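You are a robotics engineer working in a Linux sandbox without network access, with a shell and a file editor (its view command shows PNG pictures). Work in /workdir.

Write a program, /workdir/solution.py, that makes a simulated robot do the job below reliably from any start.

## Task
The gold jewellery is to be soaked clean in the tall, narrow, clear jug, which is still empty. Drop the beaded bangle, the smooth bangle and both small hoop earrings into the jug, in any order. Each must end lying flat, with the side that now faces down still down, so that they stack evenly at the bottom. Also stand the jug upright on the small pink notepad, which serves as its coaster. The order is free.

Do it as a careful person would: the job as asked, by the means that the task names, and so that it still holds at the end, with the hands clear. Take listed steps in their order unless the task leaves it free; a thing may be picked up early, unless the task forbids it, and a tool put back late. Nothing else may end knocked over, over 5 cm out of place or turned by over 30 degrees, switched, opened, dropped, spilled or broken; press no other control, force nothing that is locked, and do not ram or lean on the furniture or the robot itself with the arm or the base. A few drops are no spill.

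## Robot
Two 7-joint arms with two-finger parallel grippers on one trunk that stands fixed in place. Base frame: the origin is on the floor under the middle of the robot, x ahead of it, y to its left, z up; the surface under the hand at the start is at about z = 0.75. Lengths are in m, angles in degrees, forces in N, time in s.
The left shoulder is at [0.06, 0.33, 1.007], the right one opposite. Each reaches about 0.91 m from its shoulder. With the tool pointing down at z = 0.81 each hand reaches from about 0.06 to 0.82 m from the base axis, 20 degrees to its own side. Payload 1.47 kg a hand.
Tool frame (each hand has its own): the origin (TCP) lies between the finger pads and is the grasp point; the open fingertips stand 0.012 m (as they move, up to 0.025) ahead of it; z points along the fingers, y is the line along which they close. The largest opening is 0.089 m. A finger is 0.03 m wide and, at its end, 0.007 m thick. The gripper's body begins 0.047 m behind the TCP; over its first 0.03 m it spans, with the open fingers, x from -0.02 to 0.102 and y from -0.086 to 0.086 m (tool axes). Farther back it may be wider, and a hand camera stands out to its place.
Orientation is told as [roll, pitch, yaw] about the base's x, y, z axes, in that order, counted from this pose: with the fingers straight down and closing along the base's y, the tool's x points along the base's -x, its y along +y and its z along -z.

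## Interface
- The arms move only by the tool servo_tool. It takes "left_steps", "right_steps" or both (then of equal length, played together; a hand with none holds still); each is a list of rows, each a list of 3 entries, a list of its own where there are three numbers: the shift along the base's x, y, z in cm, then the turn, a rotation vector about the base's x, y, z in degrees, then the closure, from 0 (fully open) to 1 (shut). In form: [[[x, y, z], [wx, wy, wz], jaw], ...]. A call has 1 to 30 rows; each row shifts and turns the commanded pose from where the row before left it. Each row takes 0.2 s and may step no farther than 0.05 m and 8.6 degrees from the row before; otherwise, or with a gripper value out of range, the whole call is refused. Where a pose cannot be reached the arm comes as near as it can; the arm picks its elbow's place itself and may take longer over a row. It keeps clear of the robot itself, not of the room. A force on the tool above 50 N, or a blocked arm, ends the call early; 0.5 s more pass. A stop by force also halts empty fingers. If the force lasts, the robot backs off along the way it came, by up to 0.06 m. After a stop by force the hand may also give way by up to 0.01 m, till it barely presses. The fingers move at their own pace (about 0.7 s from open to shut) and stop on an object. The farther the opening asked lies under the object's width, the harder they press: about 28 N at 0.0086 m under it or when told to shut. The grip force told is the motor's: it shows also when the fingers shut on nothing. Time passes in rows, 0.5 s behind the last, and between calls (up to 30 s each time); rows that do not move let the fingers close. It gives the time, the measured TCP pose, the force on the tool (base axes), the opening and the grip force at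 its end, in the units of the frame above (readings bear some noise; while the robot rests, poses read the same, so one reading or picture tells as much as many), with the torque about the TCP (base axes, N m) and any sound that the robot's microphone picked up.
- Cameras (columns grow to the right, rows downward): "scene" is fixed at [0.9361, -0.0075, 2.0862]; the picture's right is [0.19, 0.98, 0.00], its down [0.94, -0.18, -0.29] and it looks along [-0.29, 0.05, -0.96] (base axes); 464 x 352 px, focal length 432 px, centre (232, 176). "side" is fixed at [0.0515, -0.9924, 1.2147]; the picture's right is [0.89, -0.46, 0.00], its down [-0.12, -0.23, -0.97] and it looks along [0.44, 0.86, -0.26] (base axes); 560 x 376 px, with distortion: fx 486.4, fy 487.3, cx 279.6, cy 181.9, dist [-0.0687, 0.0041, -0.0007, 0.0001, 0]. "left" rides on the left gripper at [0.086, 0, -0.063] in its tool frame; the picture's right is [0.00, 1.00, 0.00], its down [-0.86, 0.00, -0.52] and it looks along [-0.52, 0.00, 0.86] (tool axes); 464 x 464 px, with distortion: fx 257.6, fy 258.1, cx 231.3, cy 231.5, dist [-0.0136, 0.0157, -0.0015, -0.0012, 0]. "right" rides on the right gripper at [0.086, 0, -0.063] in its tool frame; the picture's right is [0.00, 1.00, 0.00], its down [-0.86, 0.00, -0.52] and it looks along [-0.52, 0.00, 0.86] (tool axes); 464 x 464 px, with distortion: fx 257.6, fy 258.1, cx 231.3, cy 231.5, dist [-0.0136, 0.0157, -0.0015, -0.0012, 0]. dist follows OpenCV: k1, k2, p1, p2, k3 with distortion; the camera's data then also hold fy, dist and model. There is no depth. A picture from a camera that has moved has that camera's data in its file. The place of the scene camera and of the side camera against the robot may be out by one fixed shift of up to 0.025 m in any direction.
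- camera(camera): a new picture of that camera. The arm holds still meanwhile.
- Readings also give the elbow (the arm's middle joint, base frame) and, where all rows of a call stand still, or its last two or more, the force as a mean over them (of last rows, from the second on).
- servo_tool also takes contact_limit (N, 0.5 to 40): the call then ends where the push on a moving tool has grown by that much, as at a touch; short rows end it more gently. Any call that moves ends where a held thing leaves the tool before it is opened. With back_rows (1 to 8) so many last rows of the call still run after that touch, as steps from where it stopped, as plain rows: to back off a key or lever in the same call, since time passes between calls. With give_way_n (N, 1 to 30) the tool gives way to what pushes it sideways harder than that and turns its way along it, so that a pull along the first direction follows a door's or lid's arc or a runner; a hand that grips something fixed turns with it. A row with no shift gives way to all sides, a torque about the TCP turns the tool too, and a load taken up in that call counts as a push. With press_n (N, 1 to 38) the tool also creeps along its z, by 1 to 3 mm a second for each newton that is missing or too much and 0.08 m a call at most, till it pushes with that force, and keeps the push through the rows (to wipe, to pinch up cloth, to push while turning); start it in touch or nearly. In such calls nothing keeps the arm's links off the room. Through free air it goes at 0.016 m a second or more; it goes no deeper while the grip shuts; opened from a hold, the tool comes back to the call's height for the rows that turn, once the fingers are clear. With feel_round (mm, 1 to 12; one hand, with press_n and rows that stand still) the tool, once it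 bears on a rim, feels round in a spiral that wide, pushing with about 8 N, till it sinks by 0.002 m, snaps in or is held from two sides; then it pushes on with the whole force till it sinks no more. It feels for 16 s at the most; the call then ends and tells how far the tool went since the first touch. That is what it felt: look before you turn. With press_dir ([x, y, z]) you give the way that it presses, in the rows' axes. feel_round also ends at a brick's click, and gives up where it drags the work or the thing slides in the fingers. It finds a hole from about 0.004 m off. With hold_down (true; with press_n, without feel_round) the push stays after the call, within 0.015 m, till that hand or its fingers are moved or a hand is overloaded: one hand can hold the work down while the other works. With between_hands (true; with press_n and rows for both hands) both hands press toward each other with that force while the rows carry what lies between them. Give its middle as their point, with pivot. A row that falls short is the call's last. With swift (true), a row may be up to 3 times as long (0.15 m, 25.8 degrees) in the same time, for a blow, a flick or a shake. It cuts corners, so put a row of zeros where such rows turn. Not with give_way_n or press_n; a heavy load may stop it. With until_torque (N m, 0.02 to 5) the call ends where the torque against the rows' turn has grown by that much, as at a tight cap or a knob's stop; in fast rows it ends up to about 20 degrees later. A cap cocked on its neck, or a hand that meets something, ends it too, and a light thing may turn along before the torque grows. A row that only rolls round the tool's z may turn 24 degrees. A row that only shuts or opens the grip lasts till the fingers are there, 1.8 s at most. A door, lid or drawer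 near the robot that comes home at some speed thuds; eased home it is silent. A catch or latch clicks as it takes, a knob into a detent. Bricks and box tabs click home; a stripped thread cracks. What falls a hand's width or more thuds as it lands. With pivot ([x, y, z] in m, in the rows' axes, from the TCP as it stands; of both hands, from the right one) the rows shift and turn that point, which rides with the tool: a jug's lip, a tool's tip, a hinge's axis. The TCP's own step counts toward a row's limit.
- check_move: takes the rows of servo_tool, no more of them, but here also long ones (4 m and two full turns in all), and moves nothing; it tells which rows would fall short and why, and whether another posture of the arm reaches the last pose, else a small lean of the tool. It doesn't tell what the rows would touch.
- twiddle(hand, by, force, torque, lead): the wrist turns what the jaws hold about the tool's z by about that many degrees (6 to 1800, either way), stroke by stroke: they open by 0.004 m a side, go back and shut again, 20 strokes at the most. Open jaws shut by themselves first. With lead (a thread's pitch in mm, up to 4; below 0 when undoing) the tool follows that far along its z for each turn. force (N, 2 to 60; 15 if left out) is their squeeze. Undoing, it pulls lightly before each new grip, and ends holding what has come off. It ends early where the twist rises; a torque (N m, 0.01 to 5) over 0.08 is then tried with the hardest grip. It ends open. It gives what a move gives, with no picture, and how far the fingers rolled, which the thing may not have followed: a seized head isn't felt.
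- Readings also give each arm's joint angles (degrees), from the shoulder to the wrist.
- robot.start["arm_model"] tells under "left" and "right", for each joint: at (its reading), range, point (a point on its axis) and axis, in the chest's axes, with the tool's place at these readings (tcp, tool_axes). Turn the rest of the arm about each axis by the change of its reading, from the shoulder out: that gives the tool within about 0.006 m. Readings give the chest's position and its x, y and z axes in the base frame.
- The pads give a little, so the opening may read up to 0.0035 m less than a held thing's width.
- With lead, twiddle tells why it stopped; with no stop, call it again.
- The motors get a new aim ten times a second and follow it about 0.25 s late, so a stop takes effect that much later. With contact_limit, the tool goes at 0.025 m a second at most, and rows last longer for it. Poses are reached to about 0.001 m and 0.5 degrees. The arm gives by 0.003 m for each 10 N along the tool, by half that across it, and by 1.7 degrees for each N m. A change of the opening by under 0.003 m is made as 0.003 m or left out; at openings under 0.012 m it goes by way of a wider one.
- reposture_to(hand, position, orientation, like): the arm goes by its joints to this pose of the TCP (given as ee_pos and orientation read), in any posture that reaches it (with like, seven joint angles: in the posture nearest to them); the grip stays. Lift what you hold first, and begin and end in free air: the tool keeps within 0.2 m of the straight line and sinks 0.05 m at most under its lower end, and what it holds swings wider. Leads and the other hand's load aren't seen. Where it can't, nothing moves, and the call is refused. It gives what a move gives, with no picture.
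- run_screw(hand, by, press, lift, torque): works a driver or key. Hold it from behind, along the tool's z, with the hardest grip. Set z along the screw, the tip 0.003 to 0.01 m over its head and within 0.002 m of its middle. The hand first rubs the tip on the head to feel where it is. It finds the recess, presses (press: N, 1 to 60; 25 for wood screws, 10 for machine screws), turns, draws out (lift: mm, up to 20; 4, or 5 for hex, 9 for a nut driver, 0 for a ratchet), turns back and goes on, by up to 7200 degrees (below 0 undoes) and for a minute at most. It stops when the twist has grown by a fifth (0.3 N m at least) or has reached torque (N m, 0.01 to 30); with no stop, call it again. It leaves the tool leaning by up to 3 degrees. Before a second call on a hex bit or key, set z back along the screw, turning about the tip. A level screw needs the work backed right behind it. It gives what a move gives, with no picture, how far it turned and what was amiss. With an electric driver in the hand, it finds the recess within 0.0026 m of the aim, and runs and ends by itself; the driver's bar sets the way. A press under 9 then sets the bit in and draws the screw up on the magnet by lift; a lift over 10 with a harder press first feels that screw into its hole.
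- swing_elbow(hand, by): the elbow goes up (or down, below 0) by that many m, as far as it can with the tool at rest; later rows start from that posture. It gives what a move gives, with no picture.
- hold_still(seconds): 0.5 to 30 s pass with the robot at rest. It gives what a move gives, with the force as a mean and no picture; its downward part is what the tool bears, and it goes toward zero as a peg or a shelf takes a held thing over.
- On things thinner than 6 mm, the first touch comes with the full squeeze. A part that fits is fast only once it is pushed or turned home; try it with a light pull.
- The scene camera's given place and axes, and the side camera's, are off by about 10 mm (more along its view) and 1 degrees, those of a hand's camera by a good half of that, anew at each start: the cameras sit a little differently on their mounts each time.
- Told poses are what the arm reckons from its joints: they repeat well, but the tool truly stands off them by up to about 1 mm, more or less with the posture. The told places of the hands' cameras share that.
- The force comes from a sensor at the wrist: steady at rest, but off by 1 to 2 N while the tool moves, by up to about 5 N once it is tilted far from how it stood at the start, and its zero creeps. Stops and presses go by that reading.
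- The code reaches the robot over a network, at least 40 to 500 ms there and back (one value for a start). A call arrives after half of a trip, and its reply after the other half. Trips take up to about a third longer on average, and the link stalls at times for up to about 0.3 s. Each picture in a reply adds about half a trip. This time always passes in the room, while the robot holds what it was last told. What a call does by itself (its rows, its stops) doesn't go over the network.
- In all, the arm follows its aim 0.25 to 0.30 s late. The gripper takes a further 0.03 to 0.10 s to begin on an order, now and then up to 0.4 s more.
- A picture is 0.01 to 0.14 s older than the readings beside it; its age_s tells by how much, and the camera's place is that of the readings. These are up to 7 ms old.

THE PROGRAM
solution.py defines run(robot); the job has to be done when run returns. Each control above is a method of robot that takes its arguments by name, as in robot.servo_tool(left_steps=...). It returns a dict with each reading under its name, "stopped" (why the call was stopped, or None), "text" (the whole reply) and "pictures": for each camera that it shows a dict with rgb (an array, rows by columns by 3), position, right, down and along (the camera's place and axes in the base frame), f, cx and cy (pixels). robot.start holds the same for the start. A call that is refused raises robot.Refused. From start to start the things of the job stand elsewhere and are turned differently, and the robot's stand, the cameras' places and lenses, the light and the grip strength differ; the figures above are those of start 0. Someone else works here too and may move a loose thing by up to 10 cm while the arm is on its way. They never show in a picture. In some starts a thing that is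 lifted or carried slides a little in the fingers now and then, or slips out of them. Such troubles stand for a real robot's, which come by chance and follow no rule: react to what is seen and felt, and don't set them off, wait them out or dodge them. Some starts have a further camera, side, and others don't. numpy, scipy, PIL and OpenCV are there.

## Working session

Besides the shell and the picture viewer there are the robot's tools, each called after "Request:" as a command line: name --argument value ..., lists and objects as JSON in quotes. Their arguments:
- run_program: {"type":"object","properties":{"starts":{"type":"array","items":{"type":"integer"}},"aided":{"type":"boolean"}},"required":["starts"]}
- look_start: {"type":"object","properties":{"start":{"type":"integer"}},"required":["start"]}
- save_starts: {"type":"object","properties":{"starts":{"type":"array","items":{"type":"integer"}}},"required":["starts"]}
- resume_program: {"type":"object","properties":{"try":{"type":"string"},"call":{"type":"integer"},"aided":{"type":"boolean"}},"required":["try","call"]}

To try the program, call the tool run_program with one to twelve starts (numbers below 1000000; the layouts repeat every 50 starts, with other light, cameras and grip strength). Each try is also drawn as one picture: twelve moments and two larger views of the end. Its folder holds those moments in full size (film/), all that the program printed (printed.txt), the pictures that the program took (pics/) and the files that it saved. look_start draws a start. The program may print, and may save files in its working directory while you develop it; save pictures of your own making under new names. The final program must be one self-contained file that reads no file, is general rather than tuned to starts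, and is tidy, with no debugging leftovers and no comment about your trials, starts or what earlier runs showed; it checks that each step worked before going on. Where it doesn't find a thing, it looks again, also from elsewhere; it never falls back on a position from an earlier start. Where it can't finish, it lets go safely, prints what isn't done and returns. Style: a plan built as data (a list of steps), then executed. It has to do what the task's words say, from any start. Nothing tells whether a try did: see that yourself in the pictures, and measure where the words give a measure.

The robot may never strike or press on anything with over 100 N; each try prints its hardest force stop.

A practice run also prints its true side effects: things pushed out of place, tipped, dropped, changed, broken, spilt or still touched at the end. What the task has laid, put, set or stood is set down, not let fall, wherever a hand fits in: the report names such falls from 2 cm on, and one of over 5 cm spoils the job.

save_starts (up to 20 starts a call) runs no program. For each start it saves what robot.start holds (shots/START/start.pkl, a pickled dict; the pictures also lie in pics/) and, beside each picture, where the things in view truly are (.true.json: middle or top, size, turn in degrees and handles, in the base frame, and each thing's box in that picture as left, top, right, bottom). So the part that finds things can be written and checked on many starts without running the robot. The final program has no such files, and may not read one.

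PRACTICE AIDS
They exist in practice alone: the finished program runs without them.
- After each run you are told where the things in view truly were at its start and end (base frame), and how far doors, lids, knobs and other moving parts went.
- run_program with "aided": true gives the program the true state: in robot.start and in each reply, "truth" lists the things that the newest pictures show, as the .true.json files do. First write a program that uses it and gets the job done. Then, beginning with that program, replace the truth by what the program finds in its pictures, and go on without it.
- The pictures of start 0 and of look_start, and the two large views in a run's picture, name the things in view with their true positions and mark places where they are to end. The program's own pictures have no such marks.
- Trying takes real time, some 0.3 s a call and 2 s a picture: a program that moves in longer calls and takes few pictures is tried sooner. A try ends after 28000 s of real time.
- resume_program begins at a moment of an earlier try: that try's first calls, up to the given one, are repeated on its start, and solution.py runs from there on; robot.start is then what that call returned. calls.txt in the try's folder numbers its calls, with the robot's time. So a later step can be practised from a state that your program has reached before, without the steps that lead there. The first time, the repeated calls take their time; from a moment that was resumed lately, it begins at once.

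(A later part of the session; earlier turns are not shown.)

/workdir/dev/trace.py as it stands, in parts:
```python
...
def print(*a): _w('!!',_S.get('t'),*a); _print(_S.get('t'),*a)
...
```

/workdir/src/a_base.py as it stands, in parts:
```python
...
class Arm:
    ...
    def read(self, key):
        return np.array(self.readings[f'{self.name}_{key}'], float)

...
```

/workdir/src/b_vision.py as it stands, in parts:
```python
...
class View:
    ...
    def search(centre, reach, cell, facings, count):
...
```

Request:
run_program --starts '[2,6,9,33,35,37,38,52,56,59,83,85]' --aided true

```text
start 2: the program ran to its end; ended at 264 s after 169 calls; force stops 0; side effects: none; picture: runs/040_start2/film.png
truly, at the start (base frame, m): beaded bangle middle [0.523, 0.131, 0.755], turned -147.0 degrees; jug top [0.384, -0.095, 0.758], turned -10.0 degrees; plain bangle middle [0.467, 0.317, 0.753], turned 111.0 degrees; hoop earring middle [0.586, 0.266, 0.752], turned -84.0 degrees; hoop earring middle [0.429, 0.218, 0.752], turned -109.0 degrees; water jug middle [0.408, -0.099, 0.855], turned -10.0 degrees; spiral notepad middle [0.792, 0.014, 0.754], turned -144.0 degrees; trinket dish middle [0.593, 0.365, 0.759], turned 0.0 degrees; scented candle middle [0.718, 0.247, 0.806], turned -40.0 degrees; scented candle middle [0.762, 0.342, 0.806], turned 0.0 degrees; round tray middle [0.775, 0.288, 0.757], turned 0.0 degrees
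truly, at the end (base frame, m): beaded bangle middle [0.803, 0.018, 0.777], turned 119.0 degrees; jug top [0.803, 0.018, 0.767], turned -105.0 degrees; plain bangle middle [0.802, 0.018, 0.785], turned 22.0 degrees; hoop earring middle [0.777, 0.017, 0.769], turned -170.0 degrees; hoop earring middle [0.832, 0.023, 0.769], turned 20.0 degrees; water jug middle [0.797, -0.005, 0.864], turned -105.0 degrees; spiral notepad middle [0.792, 0.014, 0.754], turned -144.0 degrees; notebook cover middle [0.44, -0.473, 0.757], turned to 0.0 degrees (shut 178.0, open 0.0); green pen middle [0.463, -0.564, 0.763], turned -1.0 degrees; ribbon marker middle [0.305, -0.546, 0.733]; open notebook middle [0.44, -0.625, 0.755], turned 0.0 degrees
truly, parts that move: notebook cover turns from 178 (shut) to 0 (open) degrees: 0 at the start, 0 to 0 on the way, 0 at the end
264.2 Done.
['stands True t 260.6 floor 0.759 jug-pad 11,4 tilt 0 h(-26,-1,11)t0 h(29,5,11)t0 p(-1,-0,27)t0 b(-0,-0,19)t0']

start 6: the program ran to its end; ended at 258 s after 164 calls; force stops 0; side effects: none; picture: runs/040_start6/film.png
truly, at the start (base frame, m): beaded bangle middle [0.572, 0.275, 0.755], turned 0.0 degrees; jug top [0.419, 0.001, 0.758], turned -96.0 degrees; plain bangle middle [0.417, 0.323, 0.753], turned 26.0 degrees; hoop earring middle [0.56, 0.186, 0.752], turned 8.0 degrees; hoop earring middle [0.325, 0.138, 0.752], turned 61.0 degrees; water jug middle [0.416, -0.023, 0.855], turned -96.0 degrees; spiral notepad middle [0.605, 0.057, 0.754], turned 96.0 degrees; trinket dish middle [0.593, 0.365, 0.759], turned 0.0 degrees; scented candle middle [0.718, 0.247, 0.806], turned -40.0 degrees; scented candle middle [0.762, 0.342, 0.806], turned 0.0 degrees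; round tray middle [0.775, 0.288, 0.757], turned 0.0 degrees; scented candle middle [0.815, 0.268, 0.8], turned -75.0 degrees
truly, at the end (base frame, m): beaded bangle middle [0.598, 0.059, 0.777], turned -26.0 degrees; jug top [0.599, 0.059, 0.767], turned -120.0 degrees; plain bangle middle [0.597, 0.058, 0.785], turned 7.0 degrees; hoop earring middle [0.625, 0.051, 0.769], turned -8.0 degrees; hoop earring middle [0.575, 0.066, 0.769], turned 165.0 degrees; water jug middle [0.587, 0.038, 0.864], turned -120.0 degrees; spiral notepad middle [0.605, 0.057, 0.754], turned 96.0 degrees; notebook cover middle [0.44, -0.473, 0.757], turned to 0.0 degrees (shut 178.0, open 0.0); green pen middle [0.463, -0.564, 0.763], turned -1.0 degrees; ribbon marker middle [0.305, -0.546, 0.733]; open notebook middle [0.44, -0.625, 0.755], turned 0.0 degrees
truly, parts that move: notebook cover turns from 178 (shut) to 0 (open) degrees: 0 at the start, 0 to 0 on the way, 0 at the end
257.5 Done.
['stands True t 253.7 floor 0.759 jug-pad -6,2 tilt 0 h(26,-8,11)t0 h(-24,7,11)t0 p(-2,-1,27)t0 b(-1,0,19)t0']

start 9: the program ran to its end; ended at 440 s after 250 calls; force stops 0; side effects: none; picture: runs/040_start9/film.png
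truly, at the start (base frame, m): beaded bangle middle [0.622, 0.325, 0.755], turned 0.0 degrees; jug top [0.492, 0.051, 0.758], turned -51.0 degrees; plain bangle middle [0.497, 0.313, 0.753], turned 34.0 degrees; hoop earring middle [0.677, 0.3, 0.752], turned 0.0 degrees; hoop earring middle [0.534, 0.221, 0.752], turned -133.0 degrees; water jug middle [0.507, 0.032, 0.855], turned -51.0 degrees; spiral notepad middle [0.807, -0.033, 0.754], turned -55.0 degrees; notebook cover middle [0.49, -0.423, 0.757], turned to 0.0 degrees (shut 178.0, open 0.0)
truly, at the end (base frame, m): beaded bangle middle [0.813, -0.03, 0.777], turned -29.0 degrees; jug top [0.811, -0.033, 0.767], turned -133.0 degrees; plain bangle middle [0.812, -0.031, 0.785], turned 7.0 degrees; hoop earring middle [0.816, -0.064, 0.769], turned -96.0 degrees; hoop earring middle [0.808, 0.0, 0.769], turned 117.0 degrees; water jug middle [0.794, -0.05, 0.864], turned -133.0 degrees; spiral notepad middle [0.807, -0.033, 0.754], turned -55.0 degrees; ribbon marker middle [0.355, -0.496, 0.733]; green pen middle [0.513, -0.514, 0.763], turned -1.0 degrees; notebook cover middle [0.49, -0.423, 0.757], turned to 0.0 degrees (shut 178.0, open 0.0); open notebook middle [0.49, -0.575, 0.755], turned 0.0 degrees
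truly, parts that move: notebook cover turns from 178 (shut) to 0 (open) degrees: 0 at the start, 0 to 0 on the way, 0 at the end
78.6 drop the first hoop earring into the jug: the hoop earring slipped
135.4 drop the first hoop earring into the jug: the jug slipped in the fingers
349.7 stand the jug on the notepad: the jug slipped in the fingers
439.9 Done.
['stands True t 435.6 floor 0.759 jug-pad 3,1 tilt 0 h(6,-32,11)t180 h(-2,32,11)t0 p(2,1,27)t0 b(3,2,19)t0']

start 33: the program ran to its end; ended at 246 s after 163 calls; force stops 0; side effects: none; picture: runs/040_start33/film.png
truly, at the start (base frame, m): beaded bangle middle [0.549, 0.189, 0.755], turned -69.0 degrees; jug top [0.606, -0.02, 0.758], turned 117.0 degrees; plain bangle middle [0.435, 0.318, 0.753], turned -77.0 degrees; hoop earring middle [0.649, 0.259, 0.752], turned 70.0 degrees; hoop earring middle [0.409, 0.193, 0.752], turned 136.0 degrees; water jug middle [0.595, 0.001, 0.855], turned 117.0 degrees; spiral notepad middle [0.794, 0.049, 0.754], turned -22.0 degrees; trinket dish middle [0.643, 0.365, 0.759], turned 0.0 degrees
truly, at the end (base frame, m): beaded bangle middle [0.789, 0.042, 0.777], turned 24.0 degrees; jug top [0.789, 0.041, 0.767], turned -153.0 degrees; plain bangle middle [0.79, 0.042, 0.785], turned 16.0 degrees; hoop earring middle [0.763, 0.055, 0.769], turned 152.0 degrees; hoop earring middle [0.812, 0.028, 0.769], turned -31.0 degrees; water jug middle [0.767, 0.03, 0.864], turned -153.0 degrees; spiral notepad middle [0.794, 0.049, 0.754], turned -22.0 degrees; notebook cover middle [0.49, -0.473, 0.757], turned to 0.0 degrees (shut 178.0, open 0.0); ribbon marker middle [0.355, -0.546, 0.733]; green pen middle [0.513, -0.564, 0.763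], turned -1.0 degrees; open notebook middle [0.49, -0.625, 0.755], turned 0.0 degrees
truly, parts that move: notebook cover turns from 178 (shut) to 0 (open) degrees: 0 at the start, 0 to 0 on the way, 0 at the end
246.2 Done.
['stands True t 242.5 floor 0.759 jug-pad -6,-8 tilt 0 h(-25,14,11)t0 h(24,-13,11)t0 p(2,1,27)t0 b(1,1,19)t0']

start 35: the program ran to its end; ended at 702 s after 297 calls; force stops 0; side effects: none; picture: runs/040_start35/film.png
truly, at the start (base frame, m): beaded bangle middle [0.462, 0.124, 0.755], turned 76.0 degrees; jug top [0.459, -0.101, 0.758], turned 128.0 degrees; plain bangle middle [0.45, 0.296, 0.753], turned 70.0 degrees; hoop earring middle [0.567, 0.245, 0.752], turned 1.0 degrees; hoop earring middle [0.46, 0.213, 0.752], turned 162.0 degrees; water jug middle [0.444, -0.082, 0.855], turned 128.0 degrees; spiral notepad middle [0.829, 0.084, 0.754], turned 69.0 degrees; trinket dish middle [0.593, 0.415, 0.759], turned 0.0 degrees; scented candle middle [0.718, 0.297, 0.806], turned -40.0 degrees
truly, at the end (base frame, m): beaded bangle middle [0.462, 0.124, 0.755], turned 76.0 degrees; jug top [0.592, -0.029, 0.758], turned -101.0 degrees; plain bangle middle [0.45, 0.296, 0.753], turned 70.0 degrees; hoop earring middle [0.55, -0.059, 0.948], turned 101.0 degrees; hoop earring middle [0.59, -0.047, 0.76], turned 179.0 degrees; water jug middle [0.588, -0.053, 0.855], turned -101.0 degrees; spiral notepad middle [0.829, 0.084, 0.754], turned 69.0 degrees; green pen middle [0.463, -0.514, 0.763], turned -1.0 degrees; notebook cover middle [0.44, -0.423, 0.757], turned to 0.0 degrees (shut 178.0, open 0.0); open notebook middle [0.44, -0.575, 0.755], turned 0.0 degrees; ribbon marker middle [0.305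, -0.496, 0.733]
truly, parts that move: notebook cover turns from 178 (shut) to 0 (open) degrees: 0 at the start, 0 to 0 on the way, 0 at the end
151.0 drop the first hoop earring into the jug: the hoop earring is no longer where it was
248.2 drop the first hoop earring into the jug: the jug is out of reach
348.3 drop the first hoop earring into the jug: the jug is out of reach
487.9 drop the second hoop earring into the jug: no hoop earring was found on the table
568.8 drop the second hoop earring into the jug: no hoop earring was found on the table
662.4 drop the second hoop earring into the jug: no hoop earring was found on the table
702.2 CAP
[]

start 37: the program ran to its end; ended at 241 s after 148 calls; force stops 0; side effects: none; picture: runs/040_start37/film.png
truly, at the start (base frame, m): beaded bangle middle [0.592, 0.203, 0.755], turned -9.0 degrees; jug top [0.435, -0.118, 0.758], turned -124.0 degrees; plain bangle middle [0.496, 0.331, 0.753], turned -88.0 degrees; hoop earring middle [0.677, 0.25, 0.752], turned 0.0 degrees; hoop earring middle [0.409, 0.342, 0.752], turned -107.0 degrees; water jug middle [0.421, -0.138, 0.855], turned -124.0 degrees; spiral notepad middle [0.661, -0.126, 0.754], turned -116.0 degrees; trinket dish middle [0.643, 0.365, 0.759], turned 0.0 degrees; scented candle middle [0.768, 0.247, 0.806], turned -40.0 degrees
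truly, at the end (base frame, m): beaded bangle middle [0.68, -0.125, 0.777], turned -19.0 degrees; jug top [0.679, -0.123, 0.767], turned -136.0 degrees; plain bangle middle [0.681, -0.125, 0.785], turned -97.0 degrees; hoop earring middle [0.705, -0.134, 0.769], turned -21.0 degrees; hoop earring middle [0.654, -0.11, 0.769], turned 151.0 degrees; water jug middle [0.661, -0.139, 0.864], turned -136.0 degrees; spiral notepad middle [0.661, -0.126, 0.754], turned -116.0 degrees; notebook cover middle [0.49, -0.473, 0.757], turned to 0.0 degrees (shut 178.0, open 0.0); ribbon marker middle [0.355, -0.546, 0.733]; green pen middle [0.513, -0.564, 0.763], turned -1.0 degrees; open notebook middle [0.49, -0.625, 0.755], turned 0.0 degrees
truly, parts that move: notebook cover turns from 178 (shut) to 0 (open) degrees: 0 at the start, 0 to 0 on the way, 0 at the end
240.8 Done.
['stands True t 236.6 floor 0.759 jug-pad 17,4 tilt 0 h(27,-12,11)t0 h(-24,12,11)t0 p(3,-3,27)t0 b(2,-3,19)t0']

start 38: the program ran to its end; ended at 236 s after 152 calls; force stops 0; side effects: none; picture: runs/040_start38/film.png
truly, at the start (base frame, m): beaded bangle middle [0.572, 0.166, 0.755], turned -140.0 degrees; jug top [0.589, -0.023, 0.758], turned -94.0 degrees; plain bangle middle [0.452, 0.274, 0.753], turned 104.0 degrees; hoop earring middle [0.677, 0.25, 0.752], turned 0.0 degrees; hoop earring middle [0.436, 0.031, 0.752], turned -75.0 degrees; water jug middle [0.587, -0.047, 0.855], turned -94.0 degrees; spiral notepad middle [0.782, -0.126, 0.754], turned -159.0 degrees; trinket dish middle [0.643, 0.365, 0.759], turned 0.0 degrees
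truly, at the end (base frame, m): beaded bangle middle [0.772, -0.118, 0.777], turned 101.0 degrees; jug top [0.784, -0.121, 0.767], turned -139.0 degrees; plain bangle middle [0.777, -0.121, 0.785], turned 62.0 degrees; hoop earring middle [0.8, -0.138, 0.769], turned -41.0 degrees; hoop earring middle [0.756, -0.104, 0.769], turned 129.0 degrees; water jug middle [0.766, -0.137, 0.864], turned -139.0 degrees; spiral notepad middle [0.782, -0.126, 0.754], turned -159.0 degrees; notebook cover middle [0.49, -0.473, 0.757], turned to 0.0 degrees (shut 178.0, open 0.0); ribbon marker middle [0.355, -0.546, 0.733]; green pen middle [0.513, -0.564, 0.763], turned -1.0 degrees; open notebook middle [0.49, -0.625, 0.755], turned 0.0 degrees
truly, parts that move: notebook cover turns from 178 (shut) to 0 (open) degrees: 0 at the start, 0 to 0 on the way, 0 at the end
235.9 Done.
['stands True t 231.9 floor 0.759 jug-pad 2,5 tilt 0 h(16,-17,11)t0 h(-28,17,11)t0 p(-7,0,27)t0 b(-12,3,19)t180']

start 52: the program ran to its end; ended at 322 s after 179 calls; force stops 0; side effects: none; picture: runs/040_start52/film.png
truly, at the start (base frame, m): beaded bangle middle [0.523, 0.131, 0.755], turned -147.0 degrees; jug top [0.384, -0.095, 0.758], turned -10.0 degrees; plain bangle middle [0.467, 0.317, 0.753], turned 111.0 degrees; hoop earring middle [0.586, 0.266, 0.752], turned -84.0 degrees; hoop earring middle [0.429, 0.218, 0.752], turned -109.0 degrees; water jug middle [0.408, -0.099, 0.855], turned -10.0 degrees; spiral notepad middle [0.792, 0.014, 0.754], turned -144.0 degrees; trinket dish middle [0.593, 0.365, 0.759], turned 0.0 degrees; scented candle middle [0.718, 0.247, 0.806], turned -40.0 degrees; scented candle middle [0.762, 0.342, 0.806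], turned 0.0 degrees
truly, at the end (base frame, m): beaded bangle middle [0.793, 0.016, 0.777], turned 122.0 degrees; jug top [0.793, 0.017, 0.767], turned -105.0 degrees; plain bangle middle [0.792, 0.015, 0.785], turned 17.0 degrees; hoop earring middle [0.762, 0.018, 0.769], turned 177.0 degrees; hoop earring middle [0.822, 0.018, 0.769], turned 12.0 degrees; water jug middle [0.787, -0.006, 0.864], turned -105.0 degrees; spiral notepad middle [0.792, 0.014, 0.754], turned -144.0 degrees; notebook cover middle [0.44, -0.473, 0.757], turned to 0.0 degrees (shut 178.0, open 0.0); green pen middle [0.463, -0.564, 0.763], turned -1.0 degrees; ribbon marker middle [0.305, -0.546, 0.733]; open notebook middle [0.44, -0.625, 0.755], turned 0.0 degrees
truly, parts that move: notebook cover turns from 178 (shut) to 0 (open) degrees: 0 at the start, 0 to 0 on the way, 0 at the end
321.5 Done.
['stands True t 317.1 floor 0.759 jug-pad 1,3 tilt 0 h(-31,1,11)t0 h(29,1,11)t0 p(-1,-2,27)t0 b(-0,-1,19)t0']

start 56: the program ran to its end; ended at 543 s after 284 calls; force stops 0; side effects: none; picture: runs/040_start56/film.png
truly, at the start (base frame, m): beaded bangle middle [0.572, 0.275, 0.755], turned 0.0 degrees; jug top [0.419, 0.001, 0.758], turned -96.0 degrees; plain bangle middle [0.417, 0.323, 0.753], turned 26.0 degrees; hoop earring middle [0.56, 0.186, 0.752], turned 8.0 degrees; hoop earring middle [0.325, 0.138, 0.752], turned 61.0 degrees; water jug middle [0.416, -0.023, 0.855], turned -96.0 degrees; spiral notepad middle [0.605, 0.057, 0.754], turned 96.0 degrees; trinket dish middle [0.593, 0.365, 0.759], turned 0.0 degrees; scented candle middle [0.718, 0.247, 0.806], turned -40.0 degrees; scented candle middle [0.762, 0.342, 0.806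], turned 0.0 degrees; round tray middle [0.775, 0.288, 0.757], turned 0.0 degrees; scented candle middle [0.815, 0.268, 0.8], turned -75.0 degrees
truly, at the end (base frame, m): beaded bangle middle [0.599, 0.058, 0.777], turned -32.0 degrees; jug top [0.609, 0.059, 0.767], turned -120.0 degrees; plain bangle middle [0.595, 0.059, 0.785], turned -10.0 degrees; hoop earring middle [0.621, 0.045, 0.769], turned -25.0 degrees; hoop earring middle [0.581, 0.071, 0.769], turned 156.0 degrees; water jug middle [0.597, 0.038, 0.864], turned -120.0 degrees; spiral notepad middle [0.605, 0.057, 0.754], turned 96.0 degrees; notebook cover middle [0.44, -0.473, 0.757], turned to 0.0 degrees (shut 178.0, open 0.0); green pen middle [0.463, -0.564, 0.763], turned -1.0 degrees; ribbon marker middle [0.305, -0.546, 0.733]; open notebook middle [0.44, -0.625, 0.755], turned 0.0 degrees
truly, parts that move: notebook cover turns from 178 (shut) to 0 (open) degrees: 0 at the start, 0 to 0 on the way, 0 at the end
134.7 drop the beaded bangle into the jug: the left arm fell short: stopped in row 2 (left hand): the held thing left the tool; the commanded pose is now the measured one
291.6 stand the jug on the notepad: the jug slipped in the fingers
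360.9 stand the jug on the notepad: the jug slipped in the fingers
543.3 Done.
['stands True t 538.3 floor 0.759 jug-pad 4,2 tilt 0 h(12,-14,11)t0 h(-28,12,11)t0 p(-14,0,27)t0 b(-10,-1,19)t0']

start 59: the program ran to its end; ended at 269 s after 146 calls; force stops 0; side effects: none; picture: runs/040_start59/film.png
truly, at the start (base frame, m): beaded bangle middle [0.622, 0.325, 0.755], turned 0.0 degrees; plain bangle middle [0.497, 0.313, 0.753], turned 34.0 degrees; hoop earring middle [0.677, 0.3, 0.752], turned 0.0 degrees; hoop earring middle [0.534, 0.221, 0.752], turned -133.0 degrees; water jug middle [0.507, 0.032, 0.855], turned -51.0 degrees; spiral notepad middle [0.807, -0.033, 0.754], turned -55.0 degrees; trinket dish middle [0.643, 0.415, 0.759], turned 0.0 degrees; scented candle middle [0.768, 0.297, 0.806], turned -40.0 degrees
truly, at the end (base frame, m): beaded bangle middle [0.816, -0.032, 0.777], turned -90.0 degrees; jug top [0.816, -0.033, 0.767], turned -133.0 degrees; plain bangle middle [0.815, -0.033, 0.785], turned -55.0 degrees; hoop earring middle [0.826, -0.058, 0.769], turned -63.0 degrees; hoop earring middle [0.804, -0.008, 0.769], turned 116.0 degrees; water jug middle [0.8, -0.05, 0.864], turned -133.0 degrees; spiral notepad middle [0.807, -0.033, 0.754], turned -55.0 degrees; ribbon marker middle [0.355, -0.496, 0.733]; green pen middle [0.513, -0.514, 0.763], turned -1.0 degrees; notebook cover middle [0.49, -0.423, 0.757], turned to 0.0 degrees (shut 178.0, open 0.0); open notebook middle [0.49, -0.575, 0.755], turned 0.0 degrees
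truly, parts that move: notebook cover turns from 178 (shut) to 0 (open) degrees: 0 at the start, 0 to 0 on the way, 0 at the end
269.3 Done.
['stands True t 264.4 floor 0.759 jug-pad 9,1 tilt 0 h(10,-26,11)t0 h(-12,24,11)t0 p(-1,-1,27)t0 b(-0,0,19)t0']

start 83: the program ran to its end; ended at 230 s after 150 calls; force stops 0; side effects: none; picture: runs/040_start83/film.png
truly, at the start (base frame, m): beaded bangle middle [0.549, 0.189, 0.755], turned -69.0 degrees; jug top [0.606, -0.02, 0.758], turned 117.0 degrees; plain bangle middle [0.435, 0.318, 0.753], turned -77.0 degrees; hoop earring middle [0.649, 0.259, 0.752], turned 70.0 degrees; hoop earring middle [0.409, 0.193, 0.752], turned 136.0 degrees; water jug middle [0.595, 0.001, 0.855], turned 117.0 degrees; spiral notepad middle [0.794, 0.049, 0.754], turned -22.0 degrees; trinket dish middle [0.643, 0.365, 0.759], turned 0.0 degrees
truly, at the end (base frame, m): beaded bangle middle [0.794, 0.055, 0.777], turned 23.0 degrees; jug top [0.796, 0.054, 0.767], turned -154.0 degrees; plain bangle middle [0.795, 0.056, 0.785], turned 10.0 degrees; hoop earring middle [0.767, 0.071, 0.769], turned 148.0 degrees; hoop earring middle [0.821, 0.036, 0.769], turned -36.0 degrees; water jug middle [0.774, 0.043, 0.864], turned -154.0 degrees; spiral notepad middle [0.794, 0.049, 0.754], turned -22.0 degrees; notebook cover middle [0.49, -0.473, 0.757], turned to 0.0 degrees (shut 178.0, open 0.0); ribbon marker middle [0.355, -0.546, 0.733]; green pen middle [0.513, -0.564, 0.763], turned -1.0 degrees; open notebook middle [0.49, -0.625, 0.755], turned 0.0 degrees
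truly, parts that move: notebook cover turns from 178 (shut) to 0 (open) degrees: 0 at the start, 0 to 0 on the way, 0 at the end
229.7 Done.
['stands True t 226.2 floor 0.759 jug-pad 2,5 tilt 0 h(-29,17,11)t0 h(25,-18,11)t0 p(-1,2,27)t0 b(-2,1,19)t0']

start 85: the program ran to its end; ended at 291 s after 160 calls; force stops 0; side effects: none; picture: runs/040_start85/film.png
truly, at the start (base frame, m): beaded bangle middle [0.462, 0.124, 0.755], turned 76.0 degrees; plain bangle middle [0.45, 0.296, 0.753], turned 70.0 degrees; hoop earring middle [0.567, 0.245, 0.752], turned 1.0 degrees; hoop earring middle [0.46, 0.213, 0.752], turned 162.0 degrees; water jug middle [0.444, -0.082, 0.855], turned 128.0 degrees; spiral notepad middle [0.829, 0.084, 0.754], turned 69.0 degrees; trinket dish middle [0.593, 0.415, 0.759], turned 0.0 degrees; scented candle middle [0.718, 0.297, 0.806], turned -40.0 degrees; scented candle middle [0.762, 0.392, 0.806], turned 0.0 degrees; round tray middle [0.775, 0.338, 0.757], turned 0.0 degrees; scented candle middle [0.815, 0.318, 0.8], turned -75.0 degrees; notebook cover middle [0.44, -0.423, 0.757], turned to 0.0 degrees (shut 178.0, open 0.0)
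truly, at the end (base frame, m): beaded bangle middle [0.832, 0.083, 0.777], turned 162.0 degrees; jug top [0.832, 0.082, 0.767], turned -152.0 degrees; plain bangle middle [0.833, 0.081, 0.785], turned 156.0 degrees; hoop earring middle [0.839, 0.11, 0.769], turned 85.0 degrees; hoop earring middle [0.827, 0.049, 0.769], turned -103.0 degrees; water jug middle [0.811, 0.071, 0.864], turned -152.0 degrees; spiral notepad middle [0.829, 0.084, 0.754], turned 69.0 degrees; green pen middle [0.463, -0.514, 0.763], turned -1.0 degrees; notebook cover middle [0.44, -0.423, 0.757], turned to 0.0 degrees (shut 178.0, open 0.0); open notebook middle [0.44, -0.575, 0.755], turned 0.0 degrees; ribbon marker middle [0.305, -0.496, 0.733]
truly, parts that move: notebook cover turns from 178 (shut) to 0 (open) degrees: 0 at the start, 0 to 0 on the way, 0 at the end
290.5 Done.
['stands True t 285.9 floor 0.759 jug-pad 3,-2 tilt 0 h(7,28,11)t0 h(-5,-33,11)t0 p(1,-1,27)t0 b(-0,1,19)t0']
```

```bash
cd /workdir; cut -c1-170 runs/040_start35/trace.txt
```

```text
survey t 19.4 views 3 ['b3(-0,-1)', 's3(-1,-0)', 'h3(-2,-1)', 'h2(0,0)'] jug [ 0.454 -0.096] 127 pad [0.835 0.087]
  jug left [ 0.46  -0.101] err 1,-0 0 q1.00 gold 0
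pick hoop earring [0.567 0.245] left side -40 lean 0 cost 0.014 t 25.3
  sight ba 1,-0 seen 1,0 -2 tilt 0 ho q0.83 post 0.035
  sight ba 1,-0 seen 1,0 -7 tilt 0 ho q0.92 post 0.104
  touch -8,2,4 /10 F [-0.1 -0.4  0.4] tq [ 0.02 -0.02 -0.02]
  grip 35.3/27.8 35.3/2.0 z 0.7746 Fz 1.0
  held t 46.4 F 1.8 off -2,0,0 err 1,0,1 true tilt 0 from jug 107,346,-193
  held t 50.3 F 2.1 off -1,0,-0 err 0,0,0 true tilt 0 from jug 20,-3,37
  held t 52.2 F 2.0 off -1,0,-0 err 1,-0,0 true tilt 1 from jug 1,51,4
  held t 54.0 F 1.8 off -1,0,0 err 0,-0,1 true tilt 0 from jug 1,49,4
  jug left [ 0.481 -0.153] err 0,-1 0 q0.97 gold 0
dropped False t 61.4 h(4,51,190)t80 seen 22,-2
survey t 95.1 views 5 ['b4(-0,-0)', 's5(-1,-0)', 'h4(-1,-0)', 'h1(-103,-4)'] jug [ 0.481 -0.154] 127 pad [0.827 0.077]
  jug right [ 0.481 -0.154] err 0,-1 0 q0.96 gold 0
  unloaded -0.0
  load t 117.1 8.6 w 5.9 tq [-0.33  0.1   0.  ] true tilt 4 [0.46, -0.141, 0.879]
  down True 0.9534
rim right t 134.9 [ 0.44 -0.18  0.98] [ 0.63 -0.04  0.98] 8
  jug right [ 0.593 -0.029] err 0,0 0 q1.00 gold 14
  jug left [ 0.593 -0.029] err 0,0 1 q1.00 gold 0
pick hoop earring [ 0.382 -0.106] left side -50 lean 0 cost 0.000 t 146.1
!! 151.0 drop the first hoop earring into the jug: the hoop earring is no longer where it was
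  jug left [ 0.593 -0.029] err 0,0 1 q1.00 gold 0
dropped False t 154.7 h(-43,-30,190)t79 seen -13,18
survey t 209.8 views 8 ['b6(-0,-0)', 's5(-0,-0)', 'h5(-1,-0)'] jug [ 0.592 -0.029] -101 pad [0.828 0.083]
  jug left [ 0.592 -0.029] err -1,0 1 q0.99 gold 0
pick hoop earring [0.459 0.213] left side -20 lean 0 cost 0.000 t 219.2
  sight ba -1,-0 seen -1,-0 -2 tilt 0 ho q0.85 post 0.016
  sight ba -1,-0 seen -1,-0 -3 tilt 0 ho q0.88 post 0.044
  touch 2,1,6 /10 F [0.3 0.2 0.7] tq [-0.03  0.01 -0.03]
  grip 35.3/28.1 35.3/2.7 z 0.7744 Fz 1.3
  held t 243.4 F 2.3 off 1,0,-0 err -1,-0,1 true tilt 0 from jug -133,242,-193
  touch 4,3,16 /10 F [0.3 0.  0.5] tq [-0.02  0.03 -0.03]
!! 248.2 drop the first hoop earring into the jug: the jug is out of reach
  jug left [ 0.592 -0.029] err -1,0 0 q0.99 gold 0
dropped False t 252.4 h(-43,-30,190)t79 seen -13,18
survey t 307.6 views 8 ['b6(-0,0)', 's5(-0,0)', 'h6(-1,-0)'] jug [ 0.592 -0.029] -101 pad [0.828 0.083]
  jug left [ 0.592 -0.029] err -1,0 0 q0.99 gold 0
pick hoop earring [0.459 0.213] left side -20 lean 0 cost 0.000 t 316.1
  sight ba -1,-0 seen -1,-0 -3 tilt 0 ho q0.85 post 0.024
  sight ba -1,-0 seen -1,-0 -3 tilt 0 ho q0.86 post 0.078
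  touch 4,2,4 /10 F [0.2 0.3 1. ] tq [ 0.    0.05 -0.02]
  grip 35.3/28.0 35.3/1.0 35.3/2.0 z 0.7746 Fz 1.3
  held t 343.4 F 1.3 off -0,1,0 err -2,0,-1 true tilt 0 from jug -133,241,-193
  touch 13,6,13 /10 F [0.3 0.1 0.8] tq [ 0.    0.04 -0.01]
!! 348.3 drop the first hoop earring into the jug: the jug is out of reach
  jug left [ 0.592 -0.029] err -1,0 0 q0.99 gold 0
dropped False t 352.3 h(-43,-30,190)t79 seen -13,18
survey t 417.1 views 8 ['b6(-0,-0)', 's5(-0,-0)', 'h6(-1,0)'] jug [ 0.592 -0.029] -101 pad [0.828 0.082]
  jug left [ 0.592 -0.029] err -1,0 0 q0.99 gold 0
pick hoop earring [0.46  0.213] left side -20 lean 0 cost 0.000 t 425.3
  sight ba -1,0 seen -1,0 -2 tilt 0 ho q0.85 post 0.016
  sight ba -1,0 seen -1,0 -3 tilt 0 ho q0.86 post 0.063
  touch -1,8,4 /10 F [ 0.4 -0.1  0.6] tq [ 0.02  0.05 -0.01]
  grip 35.3/27.8 35.3/12.3 35.3/12.4 35.3/11.8 35.3/0.7 35.3/12.5 35.3/9.7 44.8/0.6 35.3/1.2 35.3/12.1 35.3/2.0 z 0.7746 Fz 1.7
  held t 475.6 F 2.1 off -0,0,0 err -2,1,1 true tilt 0 from jug -131,242,-194
  held t 480.4 F 1.9 off -1,0,0 err -2,0,0 true tilt 0 from jug 13,-19,37
  held t 482.3 F 1.7 off -0,1,0 err -1,-0,1 true tilt 0 from jug 13,-18,4
  jug left [ 0.592 -0.029] err -1,0 1 q0.99 gold 389
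dropped True t 487.9 h(-43,-30,190)t79 h(-3,-18,2)t0 seen -2,-18
!! 487.9 drop the second hoop earring into the jug: no hoop earring was found on the table
  jug left [ 0.592 -0.029] err -1,0 1 q0.99 gold 402
dropped False t 493.0 h(-43,-30,190)t79 h(-3,-18,2)t0 seen -2,-18
survey t 556.0 views 8 ['b6(-0,-0)', 's6(-0,-0)', 'h5(-1,-1)'] jug [ 0.592 -0.029] -101 pad [0.828 0.083]
  jug left [ 0.592 -0.029] err -1,0 0 q0.99 gold 387
!! 568.8 drop the second hoop earring into the jug: no hoop earring was found on the table
  jug left [ 0.592 -0.029] err -0,0 0 q0.99 gold 402
dropped False t 574.5 h(-43,-30,190)t79 h(-3,-18,2)t0 seen -2,-18
survey t 651.2 views 8 ['b6(-0,-0)', 's6(-0,-0)', 'h5(-0,-0)'] jug [ 0.592 -0.029] -101 pad [0.828 0.083]
  jug left [ 0.592 -0.029] err -1,0 0 q0.99 gold 387
!! 662.4 drop the second hoop earring into the jug: no hoop earring was found on the table
  jug left [ 0.592 -0.029] err -1,0 0 q0.99 gold 386
dropped False t 667.4 h(-43,-30,190)t79 h(-3,-18,2)t0 seen -2,-18
!! 702.2 CAP
elbow 0.343 cpu 236
```

```bash
cd /workdir && grep -h "^dropped" runs/040_start{2,6,9,33,37,38,52,56,59,83,85}/trace.txt | grep "b(" | grep -v "p(" | cut -c1-150; echo; awk '/pick beaded/,/pick smooth/' runs/040_start38/trace.txt | cut -c1-170; echo;  awk '/pick beaded/,/pick smooth/' runs/040_start56/trace.txt | cut -c1-170; echo; head -32 runs/040_start9/trace.txt | cut -c1-170
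```

```text
dropped True t 146.2 h(4,-26,2)t0 h(-8,29,2)t0 b(-0,-0,10)t0 seen 0,0
dropped True t 143.9 h(28,3,2)t0 h(-25,-3,2)t0 b(-1,0,10)t0 seen -0,-1
dropped True t 276.2 h(16,-29,2)t180 h(-17,28,2)t0 b(0,2,10)t0 seen -0,1
dropped True t 139.7 h(14,26,2)t0 h(-13,-23,2)t0 b(1,0,10)t0 seen 1,0
dropped True t 138.6 h(28,-6,2)t0 h(-26,8,2)t0 b(2,-1,10)t0 seen 1,-1
dropped True t 133.7 h(23,0,2)t0 h(-32,-8,2)t0 b(-11,-7,10)t180 seen -11,-7
dropped True t 180.7 h(1,-31,2)t0 h(-4,29,2)t0 b(-0,-0,10)t0 seen 0,0
dropped True t 202.7 h(28,2,2)t0 h(-26,-2,2)t0 b(1,0,10)t0 seen 1,-0
dropped True t 155.9 h(26,7,2)t0 h(-26,-9,2)t0 b(-1,0,10)t0 seen -1,-1
dropped True t 132.7 h(18,28,2)t0 h(-17,-26,2)t0 b(2,1,10)t0 seen 1,1
dropped True t 151.1 h(29,-2,2)t0 h(-33,-0,2)t0 b(0,1,10)t0 seen 0,1

pick beaded bangle [0.571 0.165] left side -30 lean 0 cost 0.001 t 99.6
  sight ba -1,-1 seen -1,-1  tilt 0 be q1.00 
  sight ba -1,-1 seen -1,-0  tilt 0 be q1.00 
  touch 4,2,4 /10 F [-0.2  0.2  0.3] tq [-0.05 -0.04  0.  ]
  grip 72.1/27.6 72.1/0.6 72.1/2.4 z 0.7681 Fz 0.0
  held t 123.4 F 2.4 off 2,1,-0 err -1,0,1 true tilt 1 from jug -17,189,-194
  held t 127.3 F 2.1 off 1,-0,0 err -2,-0,-1 true tilt 0 from jug 1,-1,41
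  held t 129.1 F 2.1 off 2,1,0 err -1,-1,0 true tilt 0 from jug 1,0,8
  jug left [ 0.588 -0.023] err -1,-0 0 q1.00 gold 2875
dropped True t 133.7 h(23,0,2)t0 h(-32,-8,2)t0 b(-11,-7,10)t180 seen -11,-7
pick smooth bangle [0.451 0.273] left side -10 lean 0 cost 0.000 t 133.7

pick beaded bangle [0.571 0.275] left side -140 lean 0 cost 0.263 t 105.7
  sight ba -1,-0 seen -1,-0  tilt 0 be q1.00 
  sight ba -1,-0 seen -1,0  tilt 0 be q0.99 
  touch 2,-9,-1 /10 F [-0.8 -0.5  4.2] tq [-0.21 -0.07 -0.01]
   stop 129.7 left stopped in row 1 (left hand): the held thing left the tool; the comman [0.5715 0.2746 0.767 ]
  grip 76.4/27.3 76.4/5.5 z 0.767 Fz 2.0
  touch -3,-3,90 /10 F [ 0.8 -0.3  0. ] tq [0.04 0.1  0.  ]
!! 134.7 drop the beaded bangle into the jug: the left arm fell short: stopped in row 2 (left hand): the held thing left the tool; the commanded pose is now the measured 
  jug left [0.419 0.001] err 0,-0 0 q0.86 gold 818
dropped False t 140.4 h(28,2,2)t0 h(-26,-2,2)t0 seen 
survey t 157.8 views 3 ['b3(-0,0)', 'h3(-3,-2)', 's2(-1,-0)', 'h1(-0,-5)'] jug [0.418 0.001] -96 pad [0.602 0.057]
  jug left [0.419 0.001] err 0,0 0 q0.89 gold 840
pick beaded bangle [0.572 0.276] left side -140 lean 0 cost 0.272 t 164.4
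  sight ba -0,0 seen -1,0  tilt 0 be q1.00 
  sight ba -0,0 seen -0,1  tilt 0 be q0.99 
  touch 0,-9,1 /10 F [ 0.2 -0.3  0. ] tq [0.05 0.   0.01]
  grip 76.4/28.0 76.4/3.1 z 0.767 Fz 1.2
  held t 188.9 F 2.9 off -0,1,0 err -0,0,-0 true tilt 0 from jug 152,275,-190
  held t 194.2 F 2.7 off -0,1,0 err -1,-1,0 true tilt 0 from jug 1,2,41
  held t 197.2 F 2.8 off -1,1,-0 err -1,1,-0 true tilt 0 from jug 0,-1,7
  jug left [0.419 0.001] err 0,0 0 q0.89 gold 2860
dropped True t 202.7 h(28,2,2)t0 h(-26,-2,2)t0 b(1,0,10)t0 seen 1,-0
pick smooth bangle [0.416 0.323] left side -70 lean 0 cost 0.008 t 202.7

survey t 21.2 views 3 ['b3(-2,-0)', 's3(-2,-1)', 'h3(-1,-0)', 'h3(-3,-1)'] jug [0.491 0.051] -51 pad [ 0.812 -0.027]
  jug left [0.491 0.051] err -1,0 0 q1.00 gold 0
pick hoop earring [0.676 0.3  ] left side 160 lean 0 cost 0.531 t 27.3
  sight ba -0,-0 seen -0,-0 -4 tilt 0 ho q0.88 post 0.023
  sight ba -0,-0 seen 0,0 -5 tilt 0 ho q0.86 post 0.019
  touch 6,-1,8 /10 F [-0.6  0.   0.6] tq [ 0.  -0.1  0. ]
  grip 36.0/21.2 36.0/1.6 36.0/2.0 z 0.7749 Fz 0.4
  held t 56.2 F 1.7 off 0,-1,-0 err -0,-1,0 true tilt 1 from jug 185,249,-193
   heard 65.5 heard: thud [0.5116 0.057  1.0204]
  touch 0,6,18 /10 F [-0.2 -0.1  0.8] tq [ 0.02 -0.04  0.01]
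!! 78.6 drop the first hoop earring into the jug: the hoop earring slipped
  jug left [0.491 0.051] err -1,0 0 q1.00 gold 0
dropped False t 85.1  seen 
survey t 100.3 views 3 ['b3(-1,-0)', 's3(-2,-0)', 'h3(-0,-1)', 'h3(-2,-1)'] jug [0.491 0.051] -52 pad [ 0.808 -0.03 ]
  jug right [0.491 0.051] err -1,0 0 q1.00 gold 0
  unloaded 0.1
  load t 123.5 8.2 w 6.0 tq [-0.28  0.09 -0.01] true tilt 4 [0.513, 0.038, 0.879]
  carry stop 130.5 [ 0.572  -0.0579  0.9776] [ 0.3  0.1 -8.7] [-0.04 -0.29  0.01] 0.006 3 [0.525, -0.064, 0.878] stopped in row 30 (right hand): the force on the tool cha
  down True 0.957
!! 135.4 drop the first hoop earring into the jug: the jug slipped in the fingers
  jug left [ 0.539 -0.043] err -1,0 -1 q0.99 gold 0
dropped False t 144.3  seen 
survey t 159.6 views 3 ['b3(-1,-0)', 's3(-1,-0)', 'h3(-1,-1)', 'h3(-2,-1)'] jug [ 0.539 -0.043] -111 pad [ 0.807 -0.03 ]
  jug left [ 0.539 -0.043] err -1,1 0 q0.99 gold 0
pick hoop earring [0.565 0.155] left side -30 lean 0 cost 0.001 t 164.7
  sight ba -0,-1 seen -0,-1 6 tilt 180 ho q0.89 post -0.023
  sight ba -0,-1 seen -0,-0 5 tilt 180 ho q0.93 post -0.078
  touch 3,-4,3 /10 F [ 0.  -0.6  0.6] tq [ 0.07 -0.01  0.01]
  grip 35.2/21.3 35.2/9.4 35.2/2.2 z 0.7746 Fz 1.3
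  held t 187.8 F 1.5 off -0,1,0 err -1,-0,-0 true tilt 180 from jug 26,199,-193
  held t 192.5 F 1.4 off -1,1,0 err -1,-0,0 true tilt 180 from jug 11,-17,37
  held t 194.9 F 2.1 off -1,1,0 err -1,-1,0 true tilt 180 from jug 12,-17,4
```

```bash
cd /workdir && for r in 030 031 032 033 034 035 036 037 038 039 040; do for d in runs/${r}_start*; do [ -f $d/trace.txt ] && echo "$(basename $d) picks $(grep -c '^pick' $d/trace.txt): $(grep -E '^!!.*(slipped|left the tool)' $d/trace.txt | sed -E 's/^!! ([0-9.]+) .*: the ([a-z ]+) (slipped|left).*/\1:\2/' | tr '\n' ';')"; done; done 2>/dev/null | cut -c1-200
```

```text
030_start0 picks 4: 
031_start1 picks 4: 
031_start11 picks 8: 
031_start12 picks 5: 185.4:held thing;
031_start17 picks 4: 
031_start18 picks 13: 
031_start22 picks 5: 
031_start25 picks 8: 
031_start3 picks 4: 
031_start31 picks 3: 
031_start34 picks 10: 350.5:smooth bangle;
031_start4 picks 8: 
031_start7 picks 0: 
036_start18 picks 12: 
036_start22 picks 10: 548.5:smooth bangle;
036_start34 picks 4: 
036_start7 picks 0: 
037_start18 picks 12: 
037_start22 picks 4: 321.0:jug;
037_start31 picks 6: 101.8:hoop earring;194.1:held thing;
037_start7 picks 5: 
038_start1 picks 4: 
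038_start11 picks 5: 
038_start18 picks 6: 50.1:jug;
038_start22 picks 4: 49.0:jug;284.5:held thing;
038_start4 picks 4: 
038_start9 picks 4: 
039_start10 picks 4: 94.7:jug;
039_start13 picks 4: 
039_start19 picks 5: 
039_start2 picks 4: 
039_start25 picks 4: 252.8:jug;
039_start33 picks 4: 
039_start36 picks 4: 58.9:jug;
039_start37 picks 4: 
039_start39 picks 4: 
039_start5 picks 4: 
039_start6 picks 4: 
039_start8 picks 4: 
040_start2 picks 4: 
040_start33 picks 4: 
040_start35 picks 5: 
040_start37 picks 4: 
040_start38 picks 4: 
040_start52 picks 4: 
040_start56 picks 5: 134.7:held thing;291.6:jug;360.9:jug;
040_start59 picks 4: 
040_start6 picks 4: 
040_start83 picks 4: 
040_start85 picks 4: 
040_start9 picks 5: 78.6:hoop earring;135.4:jug;349.7:jug;
```

```bash
cd /workdir && cat > dev/tab.py <<'E'
import glob,re,sys
rows=[]
for f in sorted(glob.glob('runs/0[34]*_start*/trace.txt')+glob.glob('runs/0[5-9]*_start*/trace.txt')):
    L=open(f).read().split('\n'); cur=None
    for l in L:
        if l.startswith('pick '): cur=dict(run=f.split('/')[1],kind=l.split()[1],lean=(re.search(r'lean (-?\d+)',l) or [0,'?'])[1])
        elif cur and l.startswith('  grip'):
            g=re.findall(r'([\d.]+)/([\d.]+)',l); cur['w'],cur['F']=g[-1] if g else ('?','?')
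        elif cur and l.startswith('  held'):
            m=re.search(r'F ([\d.]+) off (\S+)',l); cur['F2']=m[1]; cur['off']=m[2]
            m=re.search(r'true tilt (\d+) from jug (\S+)',l); cur['t0'],cur['from']=(m[1],m[2]) if m else ('?','?')
        elif cur and l.startswith('dropped'):
            if 'True' in l and 'from' in cur: cur['res']=' '.join(re.findall(r'[hpb]\([^)]*\)t\d+',l)); rows.append(cur)
            cur=None
for r in rows:
    if r['kind']==sys.argv[1]: print(r['run'],'lean',r['lean'],'w',r['w'],'F',r['F2'],'off',r['off'],'t',r['t0'],r['from'],'|',' '.join(x for x in r['res'].split() if x[0]!='h' or sys.argv[1]=='hoop'))
E
python3 dev/tab.py beaded | sort -k5,5n
```

```text
Traceback (most recent call last):
  File "/workdir/dev/tab.py", line 10, in <module>
    m=re.search(r'F ([\d.]+) off (\S+)',l); cur['F2']=m[1]; cur['off']=m[2]
                                                      ~^^^
TypeError: 'NoneType' object is not subscriptable
```

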